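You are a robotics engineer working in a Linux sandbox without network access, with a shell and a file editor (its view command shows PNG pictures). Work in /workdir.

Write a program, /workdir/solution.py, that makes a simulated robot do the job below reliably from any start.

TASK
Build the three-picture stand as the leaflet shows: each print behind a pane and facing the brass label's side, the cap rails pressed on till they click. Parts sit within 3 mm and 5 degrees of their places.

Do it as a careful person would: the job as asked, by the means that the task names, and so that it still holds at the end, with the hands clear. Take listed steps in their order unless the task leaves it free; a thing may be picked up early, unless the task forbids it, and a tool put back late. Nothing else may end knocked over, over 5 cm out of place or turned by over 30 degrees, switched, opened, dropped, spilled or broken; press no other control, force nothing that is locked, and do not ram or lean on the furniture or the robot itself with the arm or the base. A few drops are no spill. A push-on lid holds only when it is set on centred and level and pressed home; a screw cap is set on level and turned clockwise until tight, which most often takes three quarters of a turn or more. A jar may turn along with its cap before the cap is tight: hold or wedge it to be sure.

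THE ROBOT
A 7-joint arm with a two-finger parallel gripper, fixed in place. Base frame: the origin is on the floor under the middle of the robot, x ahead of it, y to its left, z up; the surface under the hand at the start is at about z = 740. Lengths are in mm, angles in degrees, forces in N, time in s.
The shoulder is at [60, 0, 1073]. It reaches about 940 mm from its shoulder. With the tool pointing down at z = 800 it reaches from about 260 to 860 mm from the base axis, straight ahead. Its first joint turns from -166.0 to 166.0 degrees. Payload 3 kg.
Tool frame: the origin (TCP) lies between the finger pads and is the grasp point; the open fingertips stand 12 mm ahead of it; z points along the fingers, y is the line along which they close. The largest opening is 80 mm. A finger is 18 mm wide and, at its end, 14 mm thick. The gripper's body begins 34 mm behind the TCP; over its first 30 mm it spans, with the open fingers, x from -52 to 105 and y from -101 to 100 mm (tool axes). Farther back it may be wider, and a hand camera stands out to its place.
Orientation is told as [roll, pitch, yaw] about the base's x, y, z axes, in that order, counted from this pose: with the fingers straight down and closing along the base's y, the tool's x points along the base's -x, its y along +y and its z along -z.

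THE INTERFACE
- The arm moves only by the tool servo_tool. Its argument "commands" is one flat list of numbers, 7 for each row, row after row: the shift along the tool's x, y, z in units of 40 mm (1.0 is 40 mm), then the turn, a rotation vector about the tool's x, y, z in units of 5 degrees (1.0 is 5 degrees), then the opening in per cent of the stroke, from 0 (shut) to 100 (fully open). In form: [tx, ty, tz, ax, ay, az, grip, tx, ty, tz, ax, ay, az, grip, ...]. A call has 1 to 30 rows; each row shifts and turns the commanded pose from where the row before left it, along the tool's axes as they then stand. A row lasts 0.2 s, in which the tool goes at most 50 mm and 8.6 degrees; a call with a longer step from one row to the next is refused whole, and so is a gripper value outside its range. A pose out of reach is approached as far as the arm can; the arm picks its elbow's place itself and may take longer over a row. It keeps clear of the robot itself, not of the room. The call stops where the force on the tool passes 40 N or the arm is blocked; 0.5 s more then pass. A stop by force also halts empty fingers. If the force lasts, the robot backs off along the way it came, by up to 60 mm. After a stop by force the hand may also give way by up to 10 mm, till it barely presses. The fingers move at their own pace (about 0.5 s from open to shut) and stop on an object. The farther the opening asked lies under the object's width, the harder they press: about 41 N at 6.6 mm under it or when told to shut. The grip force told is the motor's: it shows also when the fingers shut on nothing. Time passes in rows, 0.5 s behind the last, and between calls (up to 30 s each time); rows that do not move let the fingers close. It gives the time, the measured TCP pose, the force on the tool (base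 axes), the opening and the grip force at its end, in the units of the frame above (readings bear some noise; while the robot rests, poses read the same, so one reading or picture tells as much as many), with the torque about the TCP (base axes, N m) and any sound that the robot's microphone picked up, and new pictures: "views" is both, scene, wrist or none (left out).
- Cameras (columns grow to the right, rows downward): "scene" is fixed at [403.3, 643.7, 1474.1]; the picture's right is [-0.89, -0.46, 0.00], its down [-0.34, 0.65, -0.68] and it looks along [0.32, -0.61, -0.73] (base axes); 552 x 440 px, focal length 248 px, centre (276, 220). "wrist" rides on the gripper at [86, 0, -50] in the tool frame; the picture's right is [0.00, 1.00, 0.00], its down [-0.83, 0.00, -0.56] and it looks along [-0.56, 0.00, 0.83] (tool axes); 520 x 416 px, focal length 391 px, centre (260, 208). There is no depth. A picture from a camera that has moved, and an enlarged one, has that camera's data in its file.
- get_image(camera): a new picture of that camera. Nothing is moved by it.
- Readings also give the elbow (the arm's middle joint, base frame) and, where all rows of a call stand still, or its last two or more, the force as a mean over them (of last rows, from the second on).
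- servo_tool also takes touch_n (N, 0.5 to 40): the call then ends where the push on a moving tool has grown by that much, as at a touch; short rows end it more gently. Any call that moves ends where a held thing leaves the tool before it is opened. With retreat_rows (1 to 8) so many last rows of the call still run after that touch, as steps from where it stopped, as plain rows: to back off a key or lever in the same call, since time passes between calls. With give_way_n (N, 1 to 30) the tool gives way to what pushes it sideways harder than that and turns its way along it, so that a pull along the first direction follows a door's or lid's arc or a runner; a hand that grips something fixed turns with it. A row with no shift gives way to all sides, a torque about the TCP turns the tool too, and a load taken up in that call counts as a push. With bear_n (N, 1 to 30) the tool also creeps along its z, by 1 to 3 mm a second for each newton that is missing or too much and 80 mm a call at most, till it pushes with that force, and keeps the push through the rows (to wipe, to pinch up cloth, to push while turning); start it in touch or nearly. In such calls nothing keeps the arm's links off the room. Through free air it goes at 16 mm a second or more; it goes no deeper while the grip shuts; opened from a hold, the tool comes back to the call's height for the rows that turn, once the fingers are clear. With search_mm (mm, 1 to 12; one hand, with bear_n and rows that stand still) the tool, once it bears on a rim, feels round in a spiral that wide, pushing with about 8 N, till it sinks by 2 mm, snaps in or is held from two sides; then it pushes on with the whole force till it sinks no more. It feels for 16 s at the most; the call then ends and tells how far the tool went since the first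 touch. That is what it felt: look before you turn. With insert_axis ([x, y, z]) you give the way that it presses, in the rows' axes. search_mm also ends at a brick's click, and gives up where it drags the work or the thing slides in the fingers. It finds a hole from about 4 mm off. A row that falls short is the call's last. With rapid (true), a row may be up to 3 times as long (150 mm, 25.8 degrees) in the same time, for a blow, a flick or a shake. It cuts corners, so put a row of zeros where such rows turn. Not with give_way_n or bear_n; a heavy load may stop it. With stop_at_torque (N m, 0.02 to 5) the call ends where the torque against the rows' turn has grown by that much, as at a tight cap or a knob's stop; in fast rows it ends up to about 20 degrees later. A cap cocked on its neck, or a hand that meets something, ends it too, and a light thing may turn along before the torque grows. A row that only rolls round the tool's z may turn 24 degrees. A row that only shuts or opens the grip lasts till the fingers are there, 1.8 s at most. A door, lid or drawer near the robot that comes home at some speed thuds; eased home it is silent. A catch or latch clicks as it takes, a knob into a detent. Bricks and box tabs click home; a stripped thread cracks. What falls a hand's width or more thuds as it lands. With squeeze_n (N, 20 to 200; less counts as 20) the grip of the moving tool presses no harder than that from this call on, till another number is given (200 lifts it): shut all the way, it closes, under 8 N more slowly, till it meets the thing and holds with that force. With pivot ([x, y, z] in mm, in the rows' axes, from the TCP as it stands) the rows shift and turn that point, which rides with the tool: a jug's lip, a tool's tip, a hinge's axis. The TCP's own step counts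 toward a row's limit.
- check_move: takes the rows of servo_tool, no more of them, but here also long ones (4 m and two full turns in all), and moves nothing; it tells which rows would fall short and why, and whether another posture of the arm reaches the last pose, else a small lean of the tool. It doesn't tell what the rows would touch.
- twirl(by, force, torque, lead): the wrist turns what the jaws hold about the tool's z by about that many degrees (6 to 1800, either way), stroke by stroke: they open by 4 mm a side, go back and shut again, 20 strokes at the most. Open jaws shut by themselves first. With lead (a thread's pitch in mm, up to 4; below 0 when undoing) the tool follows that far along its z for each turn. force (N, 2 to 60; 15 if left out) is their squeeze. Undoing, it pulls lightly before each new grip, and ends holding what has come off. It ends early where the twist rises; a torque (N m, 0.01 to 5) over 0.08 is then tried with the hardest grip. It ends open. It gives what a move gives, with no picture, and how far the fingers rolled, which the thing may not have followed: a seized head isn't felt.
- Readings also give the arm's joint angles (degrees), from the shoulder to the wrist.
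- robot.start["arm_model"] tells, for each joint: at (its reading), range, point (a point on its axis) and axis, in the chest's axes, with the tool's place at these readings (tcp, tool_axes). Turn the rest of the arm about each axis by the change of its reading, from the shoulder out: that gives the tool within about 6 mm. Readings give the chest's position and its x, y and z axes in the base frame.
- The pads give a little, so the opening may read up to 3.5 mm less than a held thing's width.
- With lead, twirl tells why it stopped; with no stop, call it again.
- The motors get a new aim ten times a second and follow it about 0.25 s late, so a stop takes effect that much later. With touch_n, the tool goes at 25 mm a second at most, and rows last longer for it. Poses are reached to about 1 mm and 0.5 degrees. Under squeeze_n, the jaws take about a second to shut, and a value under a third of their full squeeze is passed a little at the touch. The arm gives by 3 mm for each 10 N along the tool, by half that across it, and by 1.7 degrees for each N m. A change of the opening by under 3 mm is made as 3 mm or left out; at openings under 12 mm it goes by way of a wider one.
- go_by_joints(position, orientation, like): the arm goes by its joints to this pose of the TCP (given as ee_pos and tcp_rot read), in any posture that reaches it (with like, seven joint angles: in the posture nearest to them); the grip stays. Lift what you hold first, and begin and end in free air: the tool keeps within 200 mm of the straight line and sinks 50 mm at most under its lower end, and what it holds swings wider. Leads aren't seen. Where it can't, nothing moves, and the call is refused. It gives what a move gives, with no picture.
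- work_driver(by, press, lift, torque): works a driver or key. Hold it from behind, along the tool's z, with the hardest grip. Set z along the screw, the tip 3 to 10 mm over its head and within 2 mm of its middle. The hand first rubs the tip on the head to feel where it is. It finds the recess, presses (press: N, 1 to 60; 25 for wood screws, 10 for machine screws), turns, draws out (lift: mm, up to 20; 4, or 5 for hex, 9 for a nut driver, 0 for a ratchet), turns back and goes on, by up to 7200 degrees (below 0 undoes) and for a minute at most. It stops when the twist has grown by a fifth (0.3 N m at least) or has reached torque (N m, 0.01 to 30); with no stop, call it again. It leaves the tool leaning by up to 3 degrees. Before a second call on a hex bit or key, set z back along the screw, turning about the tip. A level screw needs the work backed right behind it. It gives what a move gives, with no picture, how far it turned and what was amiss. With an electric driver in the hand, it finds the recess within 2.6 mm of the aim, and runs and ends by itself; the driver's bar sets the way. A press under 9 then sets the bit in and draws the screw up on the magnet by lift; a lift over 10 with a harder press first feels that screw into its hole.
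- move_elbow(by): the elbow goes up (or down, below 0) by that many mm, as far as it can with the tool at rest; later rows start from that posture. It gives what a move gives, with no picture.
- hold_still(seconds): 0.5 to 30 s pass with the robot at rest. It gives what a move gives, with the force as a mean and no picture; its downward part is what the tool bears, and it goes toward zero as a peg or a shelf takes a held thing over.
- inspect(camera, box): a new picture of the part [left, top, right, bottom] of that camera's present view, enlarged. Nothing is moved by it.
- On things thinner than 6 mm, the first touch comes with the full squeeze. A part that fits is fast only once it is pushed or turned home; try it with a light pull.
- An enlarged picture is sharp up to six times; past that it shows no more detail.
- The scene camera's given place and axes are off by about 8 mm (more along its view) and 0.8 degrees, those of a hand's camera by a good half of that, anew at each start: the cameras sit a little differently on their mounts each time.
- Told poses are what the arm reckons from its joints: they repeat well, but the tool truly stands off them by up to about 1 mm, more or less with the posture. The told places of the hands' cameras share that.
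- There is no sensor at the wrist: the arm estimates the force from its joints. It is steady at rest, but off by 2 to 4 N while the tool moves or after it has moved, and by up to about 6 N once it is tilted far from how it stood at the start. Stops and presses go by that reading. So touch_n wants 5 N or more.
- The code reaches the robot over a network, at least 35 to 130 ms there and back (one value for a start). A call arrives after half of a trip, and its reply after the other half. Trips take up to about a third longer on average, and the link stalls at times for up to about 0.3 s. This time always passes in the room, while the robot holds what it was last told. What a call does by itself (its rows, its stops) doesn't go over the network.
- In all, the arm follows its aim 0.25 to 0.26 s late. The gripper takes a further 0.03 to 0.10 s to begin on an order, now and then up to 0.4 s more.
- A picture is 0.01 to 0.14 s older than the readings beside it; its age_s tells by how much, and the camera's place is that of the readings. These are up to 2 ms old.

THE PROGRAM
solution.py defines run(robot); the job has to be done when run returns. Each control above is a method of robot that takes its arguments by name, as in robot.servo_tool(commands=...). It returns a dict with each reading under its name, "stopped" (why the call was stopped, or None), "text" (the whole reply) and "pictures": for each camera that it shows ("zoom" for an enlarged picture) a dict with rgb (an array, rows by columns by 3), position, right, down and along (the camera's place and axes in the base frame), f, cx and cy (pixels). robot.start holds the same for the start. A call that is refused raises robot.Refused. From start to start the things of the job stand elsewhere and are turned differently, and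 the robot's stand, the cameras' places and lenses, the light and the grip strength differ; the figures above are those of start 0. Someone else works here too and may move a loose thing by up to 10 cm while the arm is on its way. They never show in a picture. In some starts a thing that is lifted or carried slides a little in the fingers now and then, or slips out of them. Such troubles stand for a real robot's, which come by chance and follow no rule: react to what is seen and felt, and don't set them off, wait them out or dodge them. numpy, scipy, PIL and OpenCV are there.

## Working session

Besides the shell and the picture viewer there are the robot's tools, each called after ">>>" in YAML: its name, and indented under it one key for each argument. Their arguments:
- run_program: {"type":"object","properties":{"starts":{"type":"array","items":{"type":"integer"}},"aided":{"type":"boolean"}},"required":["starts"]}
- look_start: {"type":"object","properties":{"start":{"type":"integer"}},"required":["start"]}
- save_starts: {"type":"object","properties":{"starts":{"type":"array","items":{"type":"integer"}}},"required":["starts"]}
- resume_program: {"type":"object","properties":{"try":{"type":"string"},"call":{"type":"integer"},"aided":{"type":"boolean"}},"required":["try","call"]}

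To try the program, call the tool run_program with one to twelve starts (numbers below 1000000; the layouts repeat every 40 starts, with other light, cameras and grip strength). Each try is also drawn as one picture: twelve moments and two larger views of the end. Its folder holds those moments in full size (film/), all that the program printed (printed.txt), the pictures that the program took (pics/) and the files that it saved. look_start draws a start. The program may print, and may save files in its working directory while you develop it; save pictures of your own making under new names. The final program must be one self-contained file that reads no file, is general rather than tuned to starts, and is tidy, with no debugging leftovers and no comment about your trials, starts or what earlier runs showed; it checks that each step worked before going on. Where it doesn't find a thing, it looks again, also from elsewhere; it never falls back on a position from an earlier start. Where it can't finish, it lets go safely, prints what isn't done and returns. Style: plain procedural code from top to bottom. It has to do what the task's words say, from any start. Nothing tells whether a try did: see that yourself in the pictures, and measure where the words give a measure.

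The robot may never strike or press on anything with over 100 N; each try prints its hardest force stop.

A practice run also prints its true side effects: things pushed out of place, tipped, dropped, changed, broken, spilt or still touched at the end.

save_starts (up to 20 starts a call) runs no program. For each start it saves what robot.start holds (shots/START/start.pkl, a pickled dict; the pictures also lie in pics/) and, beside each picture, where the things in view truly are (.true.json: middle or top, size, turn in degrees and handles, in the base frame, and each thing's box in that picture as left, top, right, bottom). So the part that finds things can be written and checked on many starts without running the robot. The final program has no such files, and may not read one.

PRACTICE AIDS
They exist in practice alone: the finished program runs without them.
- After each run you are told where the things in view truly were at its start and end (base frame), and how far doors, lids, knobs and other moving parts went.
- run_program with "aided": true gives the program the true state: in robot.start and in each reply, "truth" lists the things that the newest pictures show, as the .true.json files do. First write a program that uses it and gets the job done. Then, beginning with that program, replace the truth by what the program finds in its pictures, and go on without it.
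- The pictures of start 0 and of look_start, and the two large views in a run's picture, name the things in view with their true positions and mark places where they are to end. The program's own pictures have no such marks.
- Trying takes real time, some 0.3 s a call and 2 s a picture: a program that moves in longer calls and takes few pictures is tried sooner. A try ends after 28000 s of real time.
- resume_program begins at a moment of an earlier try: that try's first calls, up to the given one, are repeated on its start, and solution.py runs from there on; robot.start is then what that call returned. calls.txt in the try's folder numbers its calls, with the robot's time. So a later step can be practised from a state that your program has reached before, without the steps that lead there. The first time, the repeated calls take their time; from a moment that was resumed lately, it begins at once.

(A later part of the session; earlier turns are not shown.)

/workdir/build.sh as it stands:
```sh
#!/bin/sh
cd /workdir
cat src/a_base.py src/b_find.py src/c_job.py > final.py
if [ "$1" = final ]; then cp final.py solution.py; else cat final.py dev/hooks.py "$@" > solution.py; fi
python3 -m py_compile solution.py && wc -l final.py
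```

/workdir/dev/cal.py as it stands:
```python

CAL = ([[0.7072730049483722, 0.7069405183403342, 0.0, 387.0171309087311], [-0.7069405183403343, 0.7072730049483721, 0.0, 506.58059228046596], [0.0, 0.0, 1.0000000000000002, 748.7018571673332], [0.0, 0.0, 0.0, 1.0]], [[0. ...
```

```bash
cd /workdir && tail -32 runs/119_start203/log.txt | cut -c1-230; ls runs/119_start203/pics | tail -5; tail -14 runs/119_start206/log.txt | cut -c1-230
```

```text
[267 #171]    take pane [-374.8  -55.    70.    -0.     0.     0. ] -> True tool [-374.7  -54.9   94.3   -0.    -0.2    0. ] F [-0.5  0.2 -2.3] w 1.6
[267 #172]       !! ['heard: thud']
[275 #176]    match_edges [-375.  -55.    0.    0.    0.    0.] -> ([-367.4  -54.5    0.     0.     0.    -1.7], 0.16) d022 truth acrylic pane [-375.4   56.4   50.1    0.     2. ]
[278 #179]    match_edges [-375.  -55.    0.    0.    0.    0.] -> ([-365.5  -54.5    0.     0.     0.    -1.8], 0.19) d023 truth acrylic pane [-375.4   56.4   50.1    0.     2. ]
[281 #182]    match_edges [-375.  -55.    0.    0.    0.    0.] -> ([-390.5  -59.6    0.     0.     0.    -1.7], 0.23) d024 truth acrylic pane [-375.4   56.4   50.1    0.     2. ]
[281 #182] >> slide_in_sheet pane -375 55 102
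[285 #186]    match_edges [-375.   55.    0.    0.    0.    0.] -> ([-375.1   57.5    0.     0.     0.    -0.1], 0.69) d025 truth acrylic pane [-375.4   56.4   50.1    0.     2. ]
[296 #192]    take pane [-375.1   55.    70.    -0.     0.     0. ] -> True tool [-374.3   55.3   95.     0.1   -0.4   -0.2] F [ 0.1  0.  -2.3] w 1.6
[307 #197]    feel_down [102.   -2.2 148.   -0.    0.    0. ] 7 -> -0.70 tool [102.2  -1.8 147.3   0.1  -0.4  -0.2] F [-0.8 -0.6  1.1] w 1.6
[307 #197]    lower pane [102.   -2.2 151.   -0.    0.    0. ] 90.00 -> -3.70 tool [102.2  -1.8 147.3   0.1  -0.4  -0.2] F [-0.8 -0.6  1.1] w 1.6
[307 #197]    seat pane [102.   -2.2 151.   -0.    0.    0. ] 45.00 2 -> True 
[314 #202]    in_groove 102.00 -2.20 -> True 
[314 #202]    slide_in_sheet pane -375 55 102 -> 102 
[339 #221]   ## at[-256   16   14][0.  1.  0.3]
[339 #222]   ## g(80,30,1,G)
[350 #227]    take fallen [-255.9   46.9   26.3   -0.   -15.5  -90.3] -> True tool [-255.3   47.9   50.2    0.4  -15.4  -90.5] F [-1.6  0.6 -0.7] w 73.5
[350 #227]   ## take1/73.5
[374 #238]    feel_down [-375.  -169.2   80.8   -0.    41.   -90. ] 13 -> 4.26 tool [-375.  -168.7   85.1   -0.1   41.1  -90. ] F [1.  0.7 3.1] w 73.5
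[374 #238]    lower fallen [-375.  -169.2   83.8   -0.    41.   -90. ] 65 -> 1.26 tool [-375.  -168.7   85.1   -0.1   41.1  -90. ] F [1.  0.7 3.1] w 73.5
[374 #238]    seat fallen [-375.  -169.2   83.8   -0.    41.   -90. ] 20 5 -> True 
[382 #242]   ## up1
[387 #246]    match_edges [-375. -165.    0.    0.    0.    0.] -> ([-374.1 -164.2    0.     0.     0.    -1. ], 0.61) d033 truth acrylic pane [-374.  -164.2   50.1   -1.     0. ]
[397 #251]    take pane [-374.1 -165.    70.    -0.     0.     0. ] -> True tool [-373.7 -165.2   94.3    0.3    0.    -0.1] F [-1.5 -0.2 -1.3] w 1.6
[398 #253]       !! ['heard: thud']
[408 #258]    match_edges [-375.  -55.    0.    0.    0.    0.] -> ([-367.5  -53.5    0.     0.     0.    -0.5], 0.30) d034 truth acrylic pane [-275.7  -30.5   37.1 -112.    90. ]
[411 #261]    match_edges [-375.  -55.    0.    0.    0.    0.] -> ([-359.   -52.1    0.     0.     0.     0.3], 0.34) d035 truth acrylic pane [-275.7  -30.5   37.1 -112.    90. ]
[415 #265]    match_edges [-375.  -55.    0.    0.    0.    0.] -> ([-367.4  -53.5    0.     0.     0.    -0.6], 0.27) d036 truth acrylic pane [-275.7  -30.5   37.1 -112.    90. ]
[417 #268]    match_edges [-375.  -55.    0.    0.    0.    0.] -> ([-358.6  -53.6    0.     0.     0.     0.3], 0.34) d037 truth acrylic pane [-275.7  -30.5   37.1 -112.    90. ]
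[429 #277]    take pane [-358.6  -55.    70.    -0.     0.     0. ] -> False tool [-358.3  -54.7  114.4   -0.2   -0.3   -0.2] F [-0.8  0.7 -0.4] w 26.0
[435 #281]    match_edges [-375. -165.    0.    0.    0.    0.] -> ([-366.1 -163.5    0.     0.     0.    -1.5], 0.17) d038 truth acrylic pane [-275.7  -30.5   37.1 -112.    90. ]
[437 #284]    match_edges [-375. -165.    0.    0.    0.    0.] -> ([-366.1 -163.3    0.     0.     0.    -0.3], 0.24) d039 truth acrylic pane [-275.7  -30.5   37.1 -112.    90. ]
[441 #287]    match_edges [-375. -165.    0.    0.    0.    0.] -> ([-397.5 -170.5    0.     0.     0.     0. ], 0.15) d040 truth acrylic pane [-275.7  -30.5   37.1 -112.    90. ]
412_wrist.png
415_wrist.json
415_wrist.png
418_wrist.json
418_wrist.png
[451 #284]    lower fallen [-375.  -168.8   75.8   -0.    41.   -90. ] 24.17 -> 0.17 tool [-375.2 -169.4   76.     0.1   41.4  -89.9] F [ 3.  -2.7  8.2] w 73.3
[451 #284]    seat fallen [-375.  -168.8   75.8   -0.    41.   -90. ] 20 5 -> True 
[452 #286]       !! ['out of reach, approached as far as the arm can: row 1 (row 1: the arm would meet the robot']
[453 #287]       !! ['out of reach, approached as far as the arm can: row 2 (row 2: the arm would meet the robot']
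[455 #288]   ## up1
[456 #290]       !! ['out of reach, approached as far as the arm can: row 1 (row 1: the arm would meet the robot']
[458 #292]    match_edges [-375. -165.    0.    0.    0.    0.] -> ([-375.  -164.6    0.     0.     0.     2.3], 0.44) d037 truth acrylic pane [-374.9 -165.    49.5   -0.     0. ]
[458 #293]       !! ['out of reach, approached as far as the arm can: row 1 (row 1: the arm would meet the robot']
[459 #293]    take pane [-375. -165.   70.   -0.    0.    0.] -> False tool [-374.9 -172.6  126.4   -0.5   41.1  -90.3] F [-0.1 -1.8 -0.7] w 25.5
[474 #300]    match_edges [-375.  -55.    0.    0.    0.    0.] -> ([-367.   -56.6    0.     0.     0.    -1.3], 0.18) d038 truth acrylic pane [-374.9 -165.    49.5   -0.     0. ]
[477 #303]    match_edges [-375.  -55.    0.    0.    0.    0.] -> ([-369.5  -49.8    0.     0.     0.    -0.1], 0.13) d039 truth acrylic pane [-374.9 -165.    49.5   -0.     0. ]
[481 #306]    match_edges [-375.  -55.    0.    0.    0.    0.] -> ([-398.7  -60.9    0.     0.     0.    -0.3], 0.22) d040 truth acrylic pane [-374.9 -165.    49.5   -0.     0. ]
[536 #346]       !! ['out of reach, approached as far as the arm can: row 8 (row 8: the arm would meet the robot']
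[541 #349]       !! ['out of reach, approached as far as the arm can: row 7 (row 7: the arm would meet the robot']
```

View /workdir/runs/119_start203/film.png

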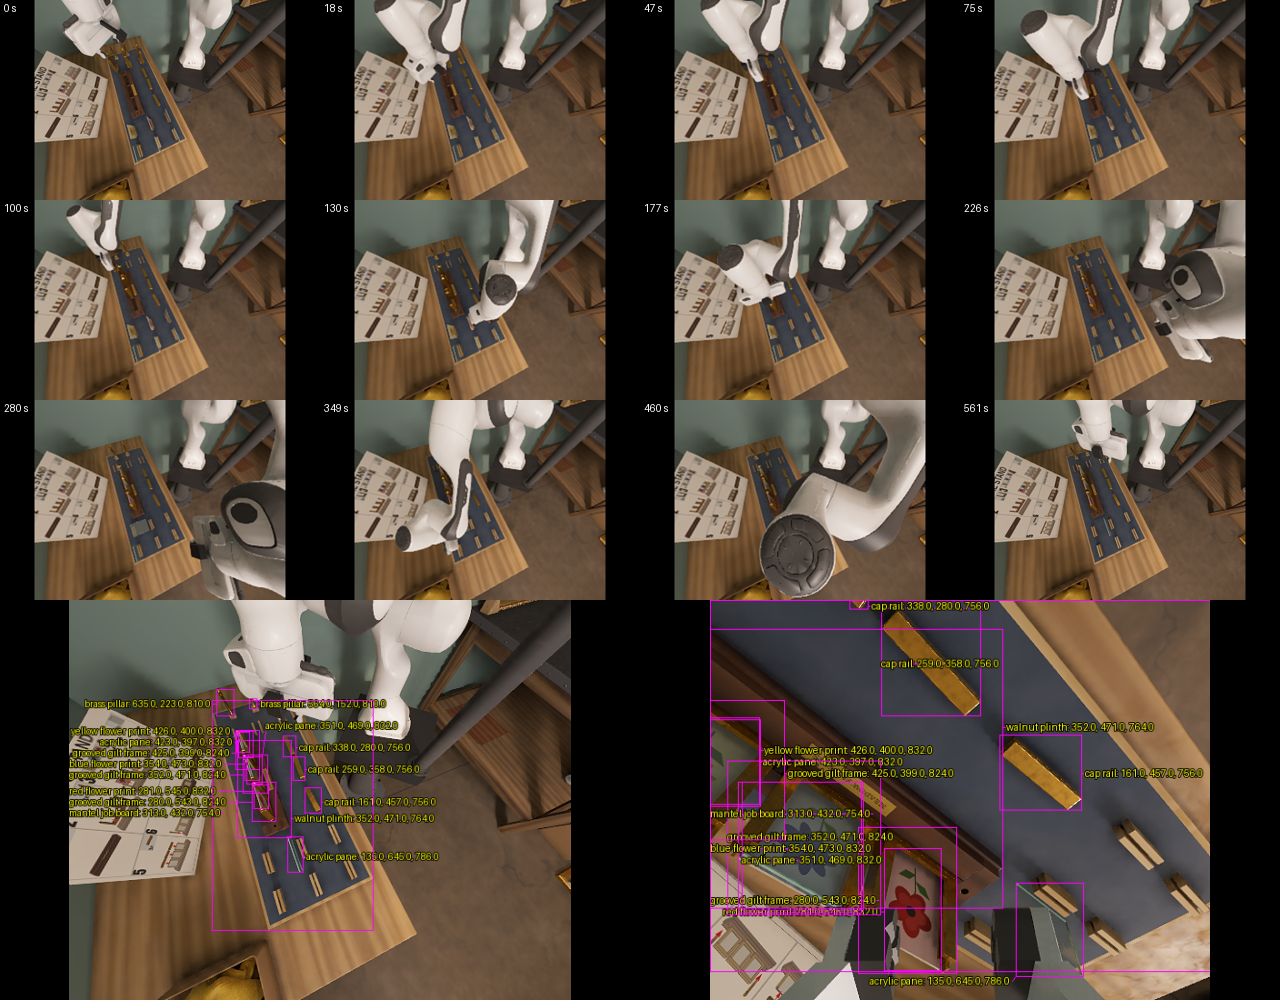

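```bash
cd /workdir && ./build.sh final && awk 'length>120' solution.py | wc -l && grep -n "print(\|open(\|pickle\|truth" solution.py; python3 -m pyflakes solution.py 2>&1 | head; cp solution.py cand_v7c.py
```

```text
1067 final.py
0
890:def face_print():
921:            T, upright = face_print() if sheet is PRINT else (T, True)
1064:        print('The stand is built.')
1066:        print(f'Stopped: {trouble}. Not done: {", ".join(to_do)}.')
python3.13: No module named pyflakes
```

>>> run_program:
  starts: [242,243,244,245,246,247,248,249,250,251,252,253]

```text
start 242: the program ran to its end; ended at 573 s after 351 calls; force stops 0; side effects: none; picture: runs/120_start242/film.png
truly, at the start (base frame, mm): grooved gilt frame middle [613.0, 288.0, 808.0], turned -45.0 degrees; red flower print middle [161.0, 586.0, 799.0], turned -45.0 degrees; acrylic pane middle [161.0, 741.0, 799.0], turned -45.0 degrees; grooved gilt frame middle [535.0, 210.0, 808.0], turned -45.0 degrees; blue flower print middle [84.0, 508.0, 799.0], turned -45.0 degrees; acrylic pane middle [84.0, 664.0, 799.0], turned -45.0 degrees; grooved gilt frame middle [457.0, 132.0, 808.0], turned -45.0 degrees; yellow flower print middle [239.0, 664.0, 799.0], turned -45.0 degrees; acrylic pane middle [6.0, 586.0, 799.0], turned -45.0 degrees; brass pillar middle [670.0, 189.0, 810.0], turned -45.0 degrees; brass pillar middle [599.0, 118.0, 810.0], turned -45.0 degrees; cap rail middle [176.0, 428.0, 756.0], turned -161.0 degrees; cap rail middle [284.0, 334.0, 756.0], turned -48.0 degrees; cap rail middle [386.0, 225.0, 756.0], turned 102.0 degrees; mantel job board middle [348.0, 397.0, 754.0], turned -45.0 degrees; walnut plinth middle [387.0, 436.0, 764.0], turned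 -45.0 degrees
truly, at the end (base frame, mm): grooved gilt frame middle [315.0, 509.0, 824.0], turned -45.0 degrees; red flower print middle [317.0, 511.0, 832.0], turned -45.0 degrees; acrylic pane middle [457.0, 362.0, 832.0], turned -45.0 degrees; grooved gilt frame middle [387.0, 436.0, 824.0], turned -45.0 degrees; blue flower print middle [389.0, 438.0, 832.0], turned -45.0 degrees; acrylic pane middle [314.0, 507.0, 832.0], turned -45.0 degrees; grooved gilt frame middle [459.0, 364.0, 824.0], turned -45.0 degrees; yellow flower print middle [461.0, 366.0, 832.0], turned -45.0 degrees; acrylic pane middle [385.0, 435.0, 832.0], turned -45.0 degrees; brass pillar middle [507.0, 316.0, 826.0], turned -45.0 degrees; brass pillar middle [267.0, 557.0, 826.0], turned -45.0 degrees; cap rail middle [315.0, 509.0, 883.0], turned -45.0 degrees; cap rail middle [387.0, 436.0, 883.0], turned -45.0 degrees; cap rail middle [459.0, 364.0, 883.0], turned 135.0 degrees; mantel job board middle [348.0, 397.0, 754.0], turned -45.0 degrees; walnut plinth middle [387.0, 436.0, 764.0], turned -45.0 degrees
The stand is built.

start 243: the program ran to its end; ended at 531 s after 345 calls; force stops 0; side effects: none; picture: runs/120_start243/film.png
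truly, at the start (base frame, mm): grooved gilt frame middle [578.0, 323.0, 808.0], turned -45.0 degrees; red flower print middle [126.0, 621.0, 799.0], turned -45.0 degrees; acrylic pane middle [126.0, 777.0, 799.0], turned -45.0 degrees; grooved gilt frame middle [500.0, 245.0, 808.0], turned -45.0 degrees; blue flower print middle [48.0, 543.0, 799.0], turned -45.0 degrees; acrylic pane middle [48.0, 699.0, 799.0], turned -45.0 degrees; grooved gilt frame middle [422.0, 168.0, 808.0], turned -45.0 degrees; yellow flower print middle [204.0, 699.0, 799.0], turned -45.0 degrees; acrylic pane middle [-29.0, 621.0, 799.0], turned -45.0 degrees; brass pillar middle [634.0, 224.0, 810.0], turned -45.0 degrees; brass pillar middle [564.0, 153.0, 810.0], turned -45.0 degrees; cap rail middle [161.0, 457.0, 756.0], turned -41.0 degrees; cap rail middle [258.0, 359.0, 756.0], turned 133.0 degrees; cap rail middle [337.0, 281.0, 756.0], turned -43.0 degrees; walnut plinth middle [351.0, 472.0, 764.0], turned -45.0 degrees; mantel job board middle [313.0, 433.0, 754.0], turned -45.0 degrees
truly, at the end (base frame, mm): grooved gilt frame middle [279.0, 544.0, 824.0], turned -45.0 degrees; red flower print middle [281.0, 546.0, 832.0], turned -45.0 degrees; acrylic pane middle [422.0, 398.0, 832.0], turned -45.0 degrees; grooved gilt frame middle [351.0, 472.0, 824.0], turned -45.0 degrees; blue flower print middle [353.0, 473.0, 832.0], turned -45.0 degrees; acrylic pane middle [278.0, 543.0, 832.0], turned -45.0 degrees; grooved gilt frame middle [424.0, 399.0, 824.0], turned -45.0 degrees; yellow flower print middle [426.0, 401.0, 832.0], turned -45.0 degrees; acrylic pane middle [350.0, 471.0, 832.0], turned -45.0 degrees; brass pillar middle [472.0, 351.0, 826.0], turned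 -45.0 degrees; brass pillar middle [231.0, 592.0, 826.0], turned -45.0 degrees; cap rail middle [279.0, 544.0, 883.0], turned -45.0 degrees; cap rail middle [351.0, 472.0, 883.0], turned 135.0 degrees; cap rail middle [424.0, 399.0, 883.0], turned -45.0 degrees; mantel job board middle [313.0, 433.0, 754.0], turned -45.0 degrees; walnut plinth middle [351.0, 472.0, 764.0], turned -45.0 degrees
The stand is built.

start 244: the program ran to its end; ended at 560 s after 355 calls; force stops 0; side effects: none; picture: runs/120_start244/film.png
truly, at the start (base frame, mm): grooved gilt frame middle [719.0, 252.0, 808.0], turned -45.0 degrees; red flower print middle [268.0, 550.0, 799.0], turned -45.0 degrees; acrylic pane middle [268.0, 706.0, 799.0], turned -45.0 degrees; grooved gilt frame middle [641.0, 175.0, 808.0], turned -45.0 degrees; blue flower print middle [190.0, 473.0, 799.0], turned -45.0 degrees; acrylic pane middle [190.0, 628.0, 799.0], turned -45.0 degrees; grooved gilt frame middle [564.0, 97.0, 808.0], turned -45.0 degrees; yellow flower print middle [345.0, 628.0, 799.0], turned -45.0 degrees; acrylic pane middle [112.0, 550.0, 799.0], turned -45.0 degrees; brass pillar middle [776.0, 153.0, 810.0], turned -45.0 degrees; brass pillar middle [705.0, 83.0, 810.0], turned -45.0 degrees; cap rail middle [302.0, 387.0, 756.0], turned -41.0 degrees; cap rail middle [397.0, 272.0, 756.0], turned -118.0 degrees; cap rail middle [479.0, 210.0, 756.0], turned -43.0 degrees; walnut plinth middle [493.0, 401.0, 764.0], turned -45.0 degrees; mantel job board middle [454.0, 362.0, 754.0], turned -45.0 degrees
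truly, at the end (base frame, mm): grooved gilt frame middle [421.0, 474.0, 824.0], turned -45.0 degrees; red flower print middle [422.0, 475.0, 832.0], turned -45.0 degrees; acrylic pane middle [564.0, 327.0, 832.0], turned -45.0 degrees; grooved gilt frame middle [493.0, 401.0, 824.0], turned -45.0 degrees; blue flower print middle [495.0, 403.0, 832.0], turned -45.0 degrees; acrylic pane middle [419.0, 472.0, 832.0], turned -45.0 degrees; grooved gilt frame middle [565.0, 329.0, 824.0], turned -45.0 degrees; yellow flower print middle [567.0, 331.0, 832.0], turned -45.0 degrees; acrylic pane middle [491.0, 400.0, 832.0], turned -45.0 degrees; brass pillar middle [613.0, 281.0, 826.0], turned -45.0 degrees; brass pillar middle [373.0, 521.0, 826.0], turned -45.0 degrees; cap rail middle [421.0, 474.0, 883.0], turned -45.0 degrees; cap rail middle [493.0, 401.0, 883.0], turned -45.0 degrees; cap rail middle [565.0, 329.0, 883.0], turned -45.0 degrees; mantel job board middle [454.0, 362.0, 754.0], turned -45.0 degrees; walnut plinth middle [493.0, 401.0, 764.0], turned -45.0 degrees
The stand is built.

start 245: the program ran to its end; ended at 600 s after 380 calls; force stops 0; side effects: none; picture: runs/120_start245/film.png
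truly, at the start (base frame, mm): grooved gilt frame middle [719.0, 394.0, 808.0], turned -45.0 degrees; red flower print middle [268.0, 692.0, 799.0], turned -45.0 degrees; acrylic pane middle [268.0, 847.0, 799.0], turned -45.0 degrees; grooved gilt frame middle [641.0, 316.0, 808.0], turned -45.0 degrees; blue flower print middle [190.0, 614.0, 799.0], turned -45.0 degrees; acrylic pane middle [190.0, 770.0, 799.0], turned -45.0 degrees; grooved gilt frame middle [564.0, 238.0, 808.0], turned -45.0 degrees; yellow flower print middle [345.0, 770.0, 799.0], turned -45.0 degrees; acrylic pane middle [112.0, 692.0, 799.0], turned -45.0 degrees; brass pillar middle [776.0, 295.0, 810.0], turned -45.0 degrees; brass pillar middle [705.0, 224.0, 810.0], turned -45.0 degrees; cap rail middle [302.0, 528.0, 756.0], turned -41.0 degrees; cap rail middle [406.0, 433.0, 756.0], turned -153.0 degrees; cap rail middle [456.0, 356.0, 756.0], turned -171.0 degrees; mantel job board middle [454.0, 503.0, 754.0], turned -45.0 degrees; walnut plinth middle [493.0, 542.0, 764.0], turned -45.0 degrees
truly, at the end (base frame, mm): grooved gilt frame middle [421.0, 615.0, 824.0], turned -45.0 degrees; red flower print middle [423.0, 617.0, 832.0], turned -45.0 degrees; acrylic pane middle [564.0, 468.0, 832.0], turned -45.0 degrees; grooved gilt frame middle [493.0, 543.0, 824.0], turned -45.0 degrees; blue flower print middle [495.0, 544.0, 832.0], turned -45.0 degrees; acrylic pane middle [419.0, 614.0, 832.0], turned -45.0 degrees; grooved gilt frame middle [565.0, 470.0, 824.0], turned -45.0 degrees; yellow flower print middle [567.0, 472.0, 832.0], turned -45.0 degrees; acrylic pane middle [492.0, 541.0, 832.0], turned -45.0 degrees; brass pillar middle [613.0, 422.0, 826.0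], turned -45.0 degrees; brass pillar middle [373.0, 663.0, 826.0], turned -45.0 degrees; cap rail middle [421.0, 615.0, 883.0], turned -45.0 degrees; cap rail middle [493.0, 543.0, 883.0], turned -45.0 degrees; cap rail middle [565.0, 470.0, 883.0], turned -45.0 degrees; mantel job board middle [454.0, 504.0, 754.0], turned -45.0 degrees; walnut plinth middle [493.0, 543.0, 764.0], turned -45.0 degrees
The stand is built.

start 246: the program ran to its end; ended at 560 s after 340 calls; force stops 1, the hardest at 40 N; side effects: none; picture: runs/120_start246/film.png
truly, at the start (base frame, mm): grooved gilt frame middle [380.0, 637.0, 808.0], turned 0.0 degrees; red flower print middle [-150.0, 528.0, 799.0], turned 0.0 degrees; acrylic pane middle [-260.0, 638.0, 799.0], turned 0.0 degrees; grooved gilt frame middle [380.0, 527.0, 808.0], turned 0.0 degrees; blue flower print middle [-150.0, 418.0, 799.0], turned 0.0 degrees; acrylic pane middle [-260.0, 528.0, 799.0], turned 0.0 degrees; grooved gilt frame middle [380.0, 417.0, 808.0], turned 0.0 degrees; yellow flower print middle [-150.0, 638.0, 799.0], turned 0.0 degrees; acrylic pane middle [-260.0, 418.0, 799.0], turned 0.0 degrees; brass pillar middle [490.0, 607.0, 810.0], turned 0.0 degrees; brass pillar middle [490.0, 507.0, 810.0], turned 0.0 degrees; cap rail middle [-10.0, 437.0, 756.0], turned 4.0 degrees; cap rail middle [104.0, 450.0, 756.0], turned -178.0 degrees; cap rail middle [240.0, 437.0, 756.0], turned 2.0 degrees; mantel job board middle [115.0, 527.0, 754.0], turned 0.0 degrees; walnut plinth middle [115.0, 582.0, 764.0], turned 0.0 degrees
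truly, at the end (base frame, mm): grooved gilt frame middle [14.0, 582.0, 824.0], turned 0.0 degrees; red flower print middle [13.0, 585.0, 832.0], turned 0.0 degrees; acrylic pane middle [217.0, 580.0, 832.0], turned 0.0 degrees; grooved gilt frame middle [115.0, 582.0, 824.0], turned 0.0 degrees; blue flower print middle [115.0, 585.0, 832.0], turned 0.0 degrees; acrylic pane middle [14.0, 580.0, 832.0], turned 0.0 degrees; grooved gilt frame middle [217.0, 582.0, 824.0], turned 0.0 degrees; yellow flower print middle [217.0, 585.0, 832.0], turned 0.0 degrees; acrylic pane middle [115.0, 580.0, 832.0], turned 0.0 degrees; brass pillar middle [285.0, 582.0, 826.0], turned 0.0 degrees; brass pillar middle [-55.0, 582.0, 826.0], turned 0.0 degrees; cap rail middle [14.0, 582.0, 883.0], turned 0.0 degrees; cap rail middle [115.0, 582.0, 883.0], turned 180.0 degrees; cap rail middle [217.0, 582.0, 883.0], turned 0.0 degrees; mantel job board middle [115.0, 527.0, 754.0], turned 0.0 degrees; walnut plinth middle [115.0, 582.0, 764.0], turned 0.0 degrees
The stand is built.

start 247: the program ran to its end; ended at 475 s after 307 calls; force stops 0; side effects: none; picture: runs/120_start247/film.png
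truly, at the start (base frame, mm): grooved gilt frame middle [648.0, 394.0, 808.0], turned -45.0 degrees; red flower print middle [197.0, 692.0, 799.0], turned -45.0 degrees; acrylic pane middle [197.0, 847.0, 799.0], turned -45.0 degrees; grooved gilt frame middle [571.0, 316.0, 808.0], turned -45.0 degrees; blue flower print middle [119.0, 614.0, 799.0], turned -45.0 degrees; acrylic pane middle [119.0, 770.0, 799.0], turned -45.0 degrees; grooved gilt frame middle [493.0, 238.0, 808.0], turned -45.0 degrees; yellow flower print middle [275.0, 770.0, 799.0], turned -45.0 degrees; acrylic pane middle [41.0, 692.0, 799.0], turned -45.0 degrees; brass pillar middle [705.0, 295.0, 810.0], turned -45.0 degrees; brass pillar middle [634.0, 224.0, 810.0], turned -45.0 degrees; cap rail middle [218.0, 533.0, 756.0], turned 84.0 degrees; cap rail middle [324.0, 421.0, 756.0], turned -125.0 degrees; cap rail middle [408.0, 351.0, 756.0], turned -43.0 degrees; mantel job board middle [383.0, 503.0, 754.0], turned -45.0 degrees; walnut plinth middle [422.0, 542.0, 764.0], turned -45.0 degrees
truly, at the end (base frame, mm): grooved gilt frame middle [350.0, 614.0, 824.0], turned -45.0 degrees; red flower print middle [352.0, 617.0, 832.0], turned -45.0 degrees; acrylic pane middle [493.0, 469.0, 832.0], turned -45.0 degrees; grooved gilt frame middle [423.0, 542.0, 824.0], turned -45.0 degrees; blue flower print middle [425.0, 544.0, 832.0], turned -45.0 degrees; acrylic pane middle [349.0, 613.0, 832.0], turned -45.0 degrees; grooved gilt frame middle [495.0, 470.0, 824.0], turned -45.0 degrees; yellow flower print middle [497.0, 472.0, 832.0], turned -45.0 degrees; acrylic pane middle [421.0, 541.0, 832.0], turned -45.0 degrees; brass pillar middle [705.0, 295.0, 810.0],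 turned -45.0 degrees; brass pillar middle [634.0, 224.0, 810.0], turned -45.0 degrees; cap rail middle [290.0, 508.0, 756.0], turned 60.0 degrees; cap rail middle [324.0, 421.0, 756.0], turned -125.0 degrees; cap rail middle [408.0, 351.0, 756.0], turned -43.0 degrees; mantel job board middle [383.0, 503.0, 754.0], turned -45.0 degrees; walnut plinth middle [422.0, 542.0, 764.0], turned -45.0 degrees
Stopped: the cap rail could not be brought onto its frame. Not done: cap rails, pillars.

start 248: the program ran to its end; ended at 618 s after 390 calls; force stops 0; side effects: none; picture: runs/120_start248/film.png
truly, at the start (base frame, mm): grooved gilt frame middle [648.0, 394.0, 808.0], turned -45.0 degrees; acrylic pane middle [197.0, 847.0, 799.0], turned -45.0 degrees; grooved gilt frame middle [571.0, 316.0, 808.0], turned -45.0 degrees; blue flower print middle [119.0, 614.0, 799.0], turned -45.0 degrees; acrylic pane middle [119.0, 770.0, 799.0], turned -45.0 degrees; grooved gilt frame middle [493.0, 238.0, 808.0], turned -45.0 degrees; yellow flower print middle [275.0, 770.0, 799.0], turned -45.0 degrees; acrylic pane middle [41.0, 692.0, 799.0], turned -45.0 degrees; brass pillar middle [705.0, 295.0, 810.0], turned -45.0 degrees; brass pillar middle [634.0, 224.0, 810.0], turned -45.0 degrees; cap rail middle [231.0, 528.0, 756.0], turned -41.0 degrees; cap rail middle [320.0, 440.0, 756.0], turned -48.0 degrees; cap rail middle [408.0, 351.0, 756.0], turned -43.0 degrees; mantel job board middle [383.0, 503.0, 754.0], turned -45.0 degrees; walnut plinth middle [422.0, 542.0, 764.0], turned -45.0 degrees
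truly, at the end (base frame, mm): grooved gilt frame middle [350.0, 615.0, 824.0], turned -45.0 degrees; red flower print middle [352.0, 616.0, 832.0], turned -45.0 degrees; acrylic pane middle [493.0, 469.0, 832.0], turned -45.0 degrees; grooved gilt frame middle [422.0, 543.0, 824.0], turned -45.0 degrees; blue flower print middle [424.0, 544.0, 832.0], turned -45.0 degrees; acrylic pane middle [348.0, 613.0, 832.0], turned -45.0 degrees; grooved gilt frame middle [494.0, 470.0, 824.0], turned -45.0 degrees; yellow flower print middle [496.0, 472.0, 832.0], turned -45.0 degrees; acrylic pane middle [420.0, 541.0, 832.0], turned -45.0 degrees; brass pillar middle [542.0, 422.0, 826.0], turned -45.0 degrees; brass pillar middle [302.0, 662.0, 826.0], turned -45.0 degrees; cap rail middle [350.0, 615.0, 883.0], turned -45.0 degrees; cap rail middle [422.0, 543.0, 883.0], turned -45.0 degrees; cap rail middle [494.0, 470.0, 883.0], turned -45.0 degrees; mantel job board middle [383.0, 504.0, 754.0], turned -45.0 degrees; walnut plinth middle [422.0, 543.0, 764.0], turned -45.0 degrees
The stand is built.

start 249: the program ran to its end; ended at 691 s after 428 calls; force stops 3, the hardest at 41 N; side effects: none; picture: runs/120_start249/film.png
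truly, at the start (base frame, mm): grooved gilt frame middle [648.0, 394.0, 808.0], turned -45.0 degrees; red flower print middle [197.0, 692.0, 799.0], turned -45.0 degrees; acrylic pane middle [197.0, 847.0, 799.0], turned -45.0 degrees; grooved gilt frame middle [571.0, 316.0, 808.0], turned -45.0 degrees; blue flower print middle [119.0, 614.0, 799.0], turned -45.0 degrees; acrylic pane middle [119.0, 770.0, 799.0], turned -45.0 degrees; grooved gilt frame middle [493.0, 238.0, 808.0], turned -45.0 degrees; yellow flower print middle [275.0, 770.0, 799.0], turned -45.0 degrees; acrylic pane middle [41.0, 692.0, 799.0], turned -45.0 degrees; brass pillar middle [705.0, 295.0, 810.0], turned -45.0 degrees; brass pillar middle [634.0, 224.0, 810.0], turned -45.0 degrees; cap rail middle [231.0, 528.0, 756.0], turned -41.0 degrees; cap rail middle [320.0, 440.0, 756.0], turned -48.0 degrees; cap rail middle [408.0, 351.0, 756.0], turned -43.0 degrees
truly, at the end (base frame, mm): grooved gilt frame middle [350.0, 615.0, 824.0], turned -45.0 degrees; red flower print middle [351.0, 616.0, 832.0], turned -45.0 degrees; acrylic pane middle [493.0, 469.0, 832.0], turned -45.0 degrees; grooved gilt frame middle [422.0, 542.0, 824.0], turned -45.0 degrees; blue flower print middle [424.0, 544.0, 832.0], turned -45.0 degrees; acrylic pane middle [348.0, 613.0, 832.0], turned -45.0 degrees; grooved gilt frame middle [494.0, 471.0, 824.0], turned -45.0 degrees; yellow flower print middle [496.0, 473.0, 832.0], turned -45.0 degrees; acrylic pane middle [421.0, 541.0, 832.0], turned -45.0 degrees; brass pillar middle [542.0, 422.0, 826.0], turned -45.0 degrees; brass pillar middle [302.0, 663.0, 826.0], turned -45.0 degrees; cap rail middle [350.0, 615.0, 883.0], turned -45.0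 degrees; cap rail middle [422.0, 542.0, 883.0], turned -45.0 degrees; cap rail middle [494.0, 471.0, 883.0], turned -45.0 degrees; mantel job board middle [383.0, 504.0, 754.0], turned -45.0 degrees; walnut plinth middle [422.0, 543.0, 764.0], turned -45.0 degrees
The stand is built.

start 250: the program ran to its end; ended at 574 s after 369 calls; force stops 0; side effects: none; picture: runs/120_start250/film.png
truly, at the start (base frame, mm): grooved gilt frame middle [613.0, 358.0, 808.0], turned -45.0 degrees; acrylic pane middle [161.0, 812.0, 799.0], turned -45.0 degrees; grooved gilt frame middle [535.0, 281.0, 808.0], turned -45.0 degrees; blue flower print middle [84.0, 579.0, 799.0], turned -45.0 degrees; acrylic pane middle [84.0, 734.0, 799.0], turned -45.0 degrees; grooved gilt frame middle [458.0, 203.0, 808.0], turned -45.0 degrees; yellow flower print middle [239.0, 734.0, 799.0], turned -45.0 degrees; acrylic pane middle [6.0, 656.0, 799.0], turned -45.0 degrees; brass pillar middle [670.0, 260.0, 810.0], turned -45.0 degrees; brass pillar middle [599.0, 189.0, 810.0], turned -45.0 degrees; cap rail middle [196.0, 493.0, 756.0], turned -41.0 degrees; cap rail middle [284.0, 404.0, 756.0], turned -48.0 degrees; cap rail middle [361.0, 322.0, 756.0], turned 15.0 degrees
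truly, at the end (base frame, mm): grooved gilt frame middle [315.0, 580.0, 824.0], turned -45.0 degrees; red flower print middle [317.0, 581.0, 832.0], turned -45.0 degrees; acrylic pane middle [458.0, 433.0, 832.0], turned -45.0 degrees; grooved gilt frame middle [387.0, 507.0, 824.0], turned -45.0 degrees; blue flower print middle [389.0, 509.0, 832.0], turned -45.0 degrees; acrylic pane middle [313.0, 578.0, 832.0], turned -45.0 degrees; grooved gilt frame middle [459.0, 435.0, 824.0], turned -45.0 degrees; yellow flower print middle [461.0, 436.0, 832.0], turned -45.0 degrees; acrylic pane middle [386.0, 505.0, 832.0], turned -45.0 degrees; brass pillar middle [507.0, 387.0, 826.0], turned -45.0 degrees; brass pillar middle [266.0, 627.0, 826.0], turned -45.0 degrees; cap rail middle [315.0, 580.0, 883.0], turned -45.0 degrees; cap rail middle [387.0, 507.0, 883.0], turned -45.0 degrees; cap rail middle [459.0, 435.0, 883.0], turned 135.0 degrees; mantel job board middle [348.0, 468.0, 754.0], turned -45.0 degrees; walnut plinth middle [387.0, 507.0, 764.0], turned -45.0 degrees
The stand is built.

start 251: the program ran to its end; ended at 598 s after 370 calls; force stops 0; side effects: none; picture: runs/120_start251/film.png
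truly, at the start (base frame, mm): grooved gilt frame middle [613.0, 358.0, 808.0], turned -45.0 degrees; red flower print middle [161.0, 656.0, 799.0], turned -45.0 degrees; acrylic pane middle [161.0, 812.0, 799.0], turned -45.0 degrees; grooved gilt frame middle [535.0, 281.0, 808.0], turned -45.0 degrees; blue flower print middle [84.0, 579.0, 799.0], turned -45.0 degrees; acrylic pane middle [84.0, 734.0, 799.0], turned -45.0 degrees; grooved gilt frame middle [458.0, 203.0, 808.0], turned -45.0 degrees; yellow flower print middle [239.0, 734.0, 799.0], turned -45.0 degrees; acrylic pane middle [6.0, 656.0, 799.0], turned -45.0 degrees; brass pillar middle [670.0, 260.0, 810.0], turned -45.0 degrees; brass pillar middle [599.0, 189.0, 810.0], turned -45.0 degrees; cap rail middle [209.0, 481.0, 756.0], turned 7.0 degrees; cap rail middle [284.0, 404.0, 756.0], turned -48.0 degrees; cap rail middle [373.0, 316.0, 756.0], turned -43.0 degrees; mantel job board middle [348.0, 468.0, 754.0], turned -45.0 degrees; walnut plinth middle [387.0, 507.0, 764.0], turned -45.0 degrees
truly, at the end (base frame, mm): grooved gilt frame middle [314.0, 579.0, 824.0], turned -45.0 degrees; red flower print middle [316.0, 581.0, 832.0], turned -45.0 degrees; acrylic pane middle [458.0, 434.0, 832.0], turned -45.0 degrees; grooved gilt frame middle [387.0, 508.0, 824.0], turned -45.0 degrees; blue flower print middle [388.0, 510.0, 832.0], turned -45.0 degrees; acrylic pane middle [313.0, 578.0, 832.0], turned -45.0 degrees; grooved gilt frame middle [459.0, 435.0, 824.0], turned -45.0 degrees; yellow flower print middle [461.0, 437.0, 832.0], turned -45.0 degrees; acrylic pane middle [385.0, 506.0, 832.0], turned -45.0 degrees; brass pillar middle [507.0, 387.0, 826.0], turned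 -45.0 degrees; brass pillar middle [267.0, 627.0, 826.0], turned -45.0 degrees; cap rail middle [314.0, 579.0, 883.0], turned 135.0 degrees; cap rail middle [387.0, 508.0, 883.0], turned -45.0 degrees; cap rail middle [459.0, 435.0, 883.0], turned -45.0 degrees; mantel job board middle [348.0, 468.0, 754.0], turned -45.0 degrees; walnut plinth middle [387.0, 507.0, 764.0], turned -45.0 degrees
The stand is built.

start 252: the program ran to its end; ended at 563 s after 356 calls; force stops 0; side effects: none; picture: runs/120_start252/film.png
truly, at the start (base frame, mm): grooved gilt frame middle [684.0, 288.0, 808.0], turned -45.0 degrees; red flower print middle [232.0, 586.0, 799.0], turned -45.0 degrees; acrylic pane middle [232.0, 741.0, 799.0], turned -45.0 degrees; grooved gilt frame middle [606.0, 210.0, 808.0], turned -45.0 degrees; blue flower print middle [154.0, 508.0, 799.0], turned -45.0 degrees; acrylic pane middle [154.0, 664.0, 799.0], turned -45.0 degrees; grooved gilt frame middle [528.0, 132.0, 808.0], turned -45.0 degrees; yellow flower print middle [310.0, 664.0, 799.0], turned -45.0 degrees; acrylic pane middle [77.0, 586.0, 799.0], turned -45.0 degrees; brass pillar middle [740.0, 189.0, 810.0], turned -45.0 degrees; brass pillar middle [670.0, 118.0, 810.0], turned -45.0 degrees; cap rail middle [267.0, 422.0, 756.0], turned -41.0 degrees; cap rail middle [354.0, 317.0, 756.0], turned -119.0 degrees; cap rail middle [443.0, 245.0, 756.0], turned -43.0 degrees; mantel job board middle [419.0, 397.0, 754.0], turned -45.0 degrees; walnut plinth middle [457.0, 436.0, 764.0], turned -45.0 degrees
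truly, at the end (base frame, mm): grooved gilt frame middle [386.0, 509.0, 824.0], turned -45.0 degrees; red flower print middle [387.0, 511.0, 832.0], turned -45.0 degrees; acrylic pane middle [528.0, 363.0, 832.0], turned -45.0 degrees; grooved gilt frame middle [458.0, 436.0, 824.0], turned -45.0 degrees; blue flower print middle [460.0, 438.0, 832.0], turned -45.0 degrees; acrylic pane middle [384.0, 507.0, 832.0], turned -45.0 degrees; grooved gilt frame middle [529.0, 364.0, 824.0], turned -45.0 degrees; yellow flower print middle [531.0, 366.0, 832.0], turned -45.0 degrees; acrylic pane middle [456.0, 435.0, 832.0], turned -45.0 degrees; brass pillar middle [578.0, 316.0, 826.0], turned -45.0 degrees; brass pillar middle [337.0, 557.0, 826.0], turned -45.0 degrees; cap rail middle [386.0, 509.0, 883.0], turned -45.0 degrees; cap rail middle [458.0, 436.0, 883.0], turned -45.0 degrees; cap rail middle [529.0, 364.0, 883.0], turned -45.0 degrees; mantel job board middle [419.0, 397.0, 754.0], turned -45.0 degrees; walnut plinth middle [458.0, 436.0, 764.0], turned -45.0 degrees
The stand is built.

start 253: the program ran to its end; ended at 655 s after 422 calls; force stops 0; side effects: none; picture: runs/120_start253/film.png
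truly, at the start (base frame, mm): grooved gilt frame middle [719.0, 323.0, 808.0], turned -45.0 degrees; red flower print middle [268.0, 621.0, 799.0], turned -45.0 degrees; acrylic pane middle [268.0, 777.0, 799.0], turned -45.0 degrees; grooved gilt frame middle [641.0, 245.0, 808.0], turned -45.0 degrees; blue flower print middle [190.0, 543.0, 799.0], turned -45.0 degrees; acrylic pane middle [190.0, 699.0, 799.0], turned -45.0 degrees; grooved gilt frame middle [564.0, 168.0, 808.0], turned -45.0 degrees; yellow flower print middle [345.0, 699.0, 799.0], turned -45.0 degrees; acrylic pane middle [112.0, 621.0, 799.0], turned -45.0 degrees; brass pillar middle [776.0, 224.0, 810.0], turned -45.0 degrees; brass pillar middle [705.0, 153.0, 810.0], turned -45.0 degrees; cap rail middle [286.0, 465.0, 756.0], turned -28.0 degrees; cap rail middle [410.0, 363.0, 756.0], turned 135.0 degrees; cap rail middle [479.0, 281.0, 756.0], turned -43.0 degrees; mantel job board middle [454.0, 433.0, 754.0], turned -45.0 degrees; walnut plinth middle [493.0, 472.0, 764.0], turned -45.0 degrees
truly, at the end (base frame, mm): grooved gilt frame middle [421.0, 544.0, 824.0], turned -45.0 degrees; red flower print middle [423.0, 546.0, 832.0], turned -45.0 degrees; acrylic pane middle [563.0, 398.0, 832.0], turned -45.0 degrees; grooved gilt frame middle [493.0, 472.0, 824.0], turned -45.0 degrees; blue flower print middle [495.0, 473.0, 832.0], turned -45.0 degrees; acrylic pane middle [419.0, 543.0, 832.0], turned -45.0 degrees; grooved gilt frame middle [565.0, 400.0, 824.0], turned -45.0 degrees; yellow flower print middle [567.0, 402.0, 832.0], turned -45.0 degrees; acrylic pane middle [491.0, 470.0, 832.0], turned -45.0 degrees; brass pillar middle [613.0, 352.0, 826.0],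 turned -45.0 degrees; brass pillar middle [373.0, 592.0, 826.0], turned -45.0 degrees; cap rail middle [421.0, 544.0, 883.0], turned -45.0 degrees; cap rail middle [493.0, 472.0, 883.0], turned 135.0 degrees; cap rail middle [565.0, 400.0, 883.0], turned -45.0 degrees; mantel job board middle [454.0, 433.0, 754.0], turned -45.0 degrees; walnut plinth middle [493.0, 472.0, 764.0], turned -45.0 degrees
The stand is built.
```

```bash
cd /workdir && ls runs/120_start247/pics | tail -44 | grep png | tr '\n' ' '; tail -75 runs/120_start247/calls.txt | tr '\n' ';'; echo; ls runs/120_start249; grep -i -n "stop\|force" runs/120_start249/calls.txt runs/120_start246/calls.txt | head; cat dev/mont.py; cat dev/res.py | head -40; cat dev/mkres.py
```

```text
229_zoom.png 233_zoom.png 252_zoom.png 256_zoom.png 273_zoom.png 290_zoom.png 294_wrist.png 297_wrist.png 301_wrist.png 305_wrist.png 309_wrist.png 312_wrist.png 316_wrist.png 320_wrist.png 324_wrist.png 327_wrist.png 331_wrist.png 334_wrist.png 339_wrist.png 342_wrist.png 346_wrist.png 349_wrist.png 233 357.8 s servo_tool;234 358.7 s servo_tool;235 358.8 s inspect;236 362.4 s servo_tool;237 363.2 s servo_tool;238 364.0 s servo_tool;239 366.4 s servo_tool;240 367.5 s servo_tool;241 368.7 s servo_tool;242 372.9 s servo_tool;243 373.8 s servo_tool;244 374.6 s servo_tool;245 379.9 s servo_tool;246 381.1 s servo_tool;247 382.3 s servo_tool;248 385.6 s servo_tool;249 386.6 s servo_tool;250 386.6 s inspect;251 388.1 s move_elbow;252 391.4 s servo_tool;253 392.4 s servo_tool;254 392.4 s get_image;255 396.5 s servo_tool;256 397.4 s servo_tool;257 397.5 s get_image;258 398.4 s move_elbow;259 401.2 s servo_tool;260 402.1 s servo_tool;261 402.2 s get_image;262 406.7 s servo_tool;263 407.6 s servo_tool;264 407.7 s get_image;265 408.6 s move_elbow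;266 412.0 s servo_tool;267 412.9 s servo_tool;268 413.0 s get_image;269 417.3 s servo_tool;270 418.3 s servo_tool;271 418.3 s get_image;272 419.3 s move_elbow;273 422.6 s servo_tool;274 423.6 s servo_tool;275 423.6 s get_image;276 428.1 s servo_tool;277 429.1 s servo_tool;278 429.1 s get_image;279 430.0 s move_elbow;280 433.4 s servo_tool;281 434.4 s servo_tool;282 434.4 s get_image;283 438.9 s servo_tool;284 439.8 s servo_tool;285 439.9 s get_image;286 440.9 s move_elbow;287 444.2 s servo_tool;288 445.2 s servo_tool;289 445.2 s get_image;290 449.7 s servo_tool;291 450.6 s servo_tool;292 450.7 s get_image;293 451.6 s move_elbow;294 455.0 s servo_tool;295 456.0 s servo_tool;296 456.0 s get_image;297 460.5 s servo_tool;298 461.4 s servo_tool;299 461.5 s get_image;300 462.4 s move_elbow;301 465.8 s servo_tool;302 466.8 s servo_tool;303 466.8 s get_image;304 471.2 s servo_tool;305 472.2 s servo_tool;306 472.3 s get_image;307 474.6 s servo_tool;
calls.txt
film
film.png
pics
printed.txt
solution.py
import sys, glob
from PIL import Image, ImageDraw
def mont(files, out, cols=3, scale=1.0, rot=False):
    ims=[Image.open(f).convert('RGB') for f in files]
    if rot: ims=[i.rotate(180) for i in ims]
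    w=int(max(i.width for i in ims)*scale); h=int(max(i.height for i in ims)*scale)
    M=Image.new('RGB',(w*cols,h*((len(ims)+cols-1)//cols)))
    for k,(i,f) in enumerate(zip(ims,files)):
        i=i.resize((int(i.width*scale),int(i.height*scale)),Image.LANCZOS)
        ImageDraw.Draw(i).text((3,3),f.split('/')[-1] if len(set(x.split('/')[-1] for x in files))==len(files) else f,fill=(255,255,0))
        M.paste(i,(k%cols*w,k//cols*h))
    M.save(out)
if __name__=='__main__':
    a=sys.argv[1:]
    mont(a[4:],a[0],int(a[1]),float(a[2]),a[3]=='1')


def resume(robot, dump):
    robot = _Robot(robot)
    state.robot, state.reply, state.clicked = robot, dict(robot.start), False
    state.board, state.mount = np.array(dump[0]), np.array(dump[1])
    state.aim = state.board @ tool()
    state.grip = 0 if state.reply['finger_force'] > 10 else state.reply['gripper_width'] / 0.8
    if 'wrist' not in robot.start['pictures']: robot.start['pictures'] = robot.get_image(camera='wrist')['pictures']
def near_truth(name):
    return [t for n, t in _things() if name in n]
import sys, glob, pickle
d = pickle.load(open(sorted(glob.glob(sys.argv[1]))[0], 'rb'))
open('/workdir/dev/cal.py', 'w').write(f"\nCAL = ({d['board'].tolist()}, {d['mount'].tolist()})\n")
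```

View /workdir/runs/120_start247/film.png

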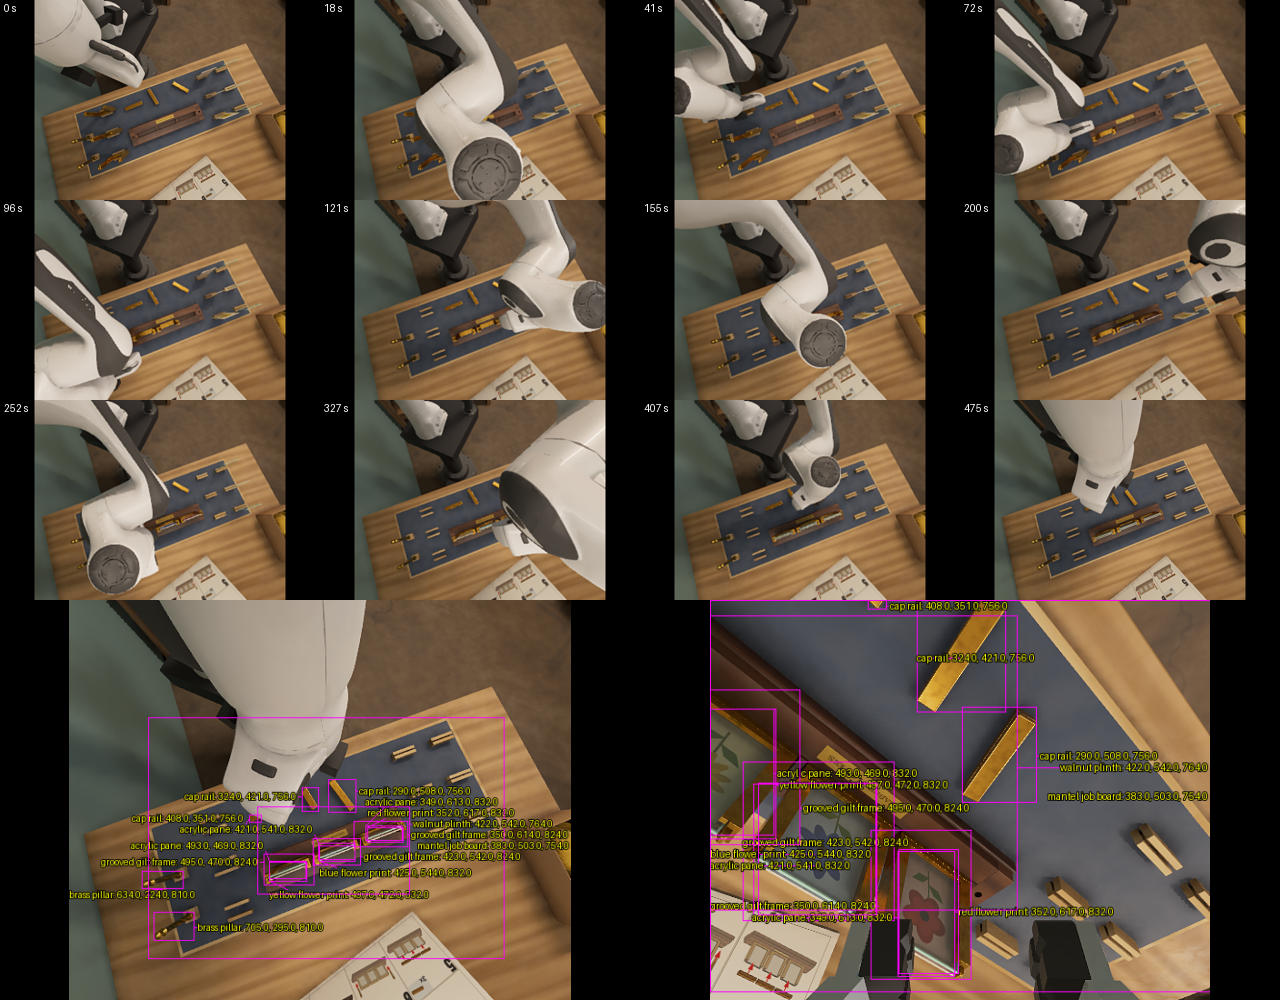

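```bash
cd /workdir && P=runs/120_start247/pics && python3 dev/mont.py /tmp/m.png 2 1.0 0 $P/294_wrist.png $P/297_wrist.png $P/301_wrist.png $P/305_wrist.png && cat $P/305_wrist.json
```

```text
{"position": [248.3, 433.9, 858.3], "right": [-0.865, 0.5019, -0.001], "down": [0.4148, 0.716, 0.5614], "along": [0.2825, 0.4852, -0.8275], "f": 391.4, "cx": 260.0, "cy": 208.0, "age_s": 0.083}
```

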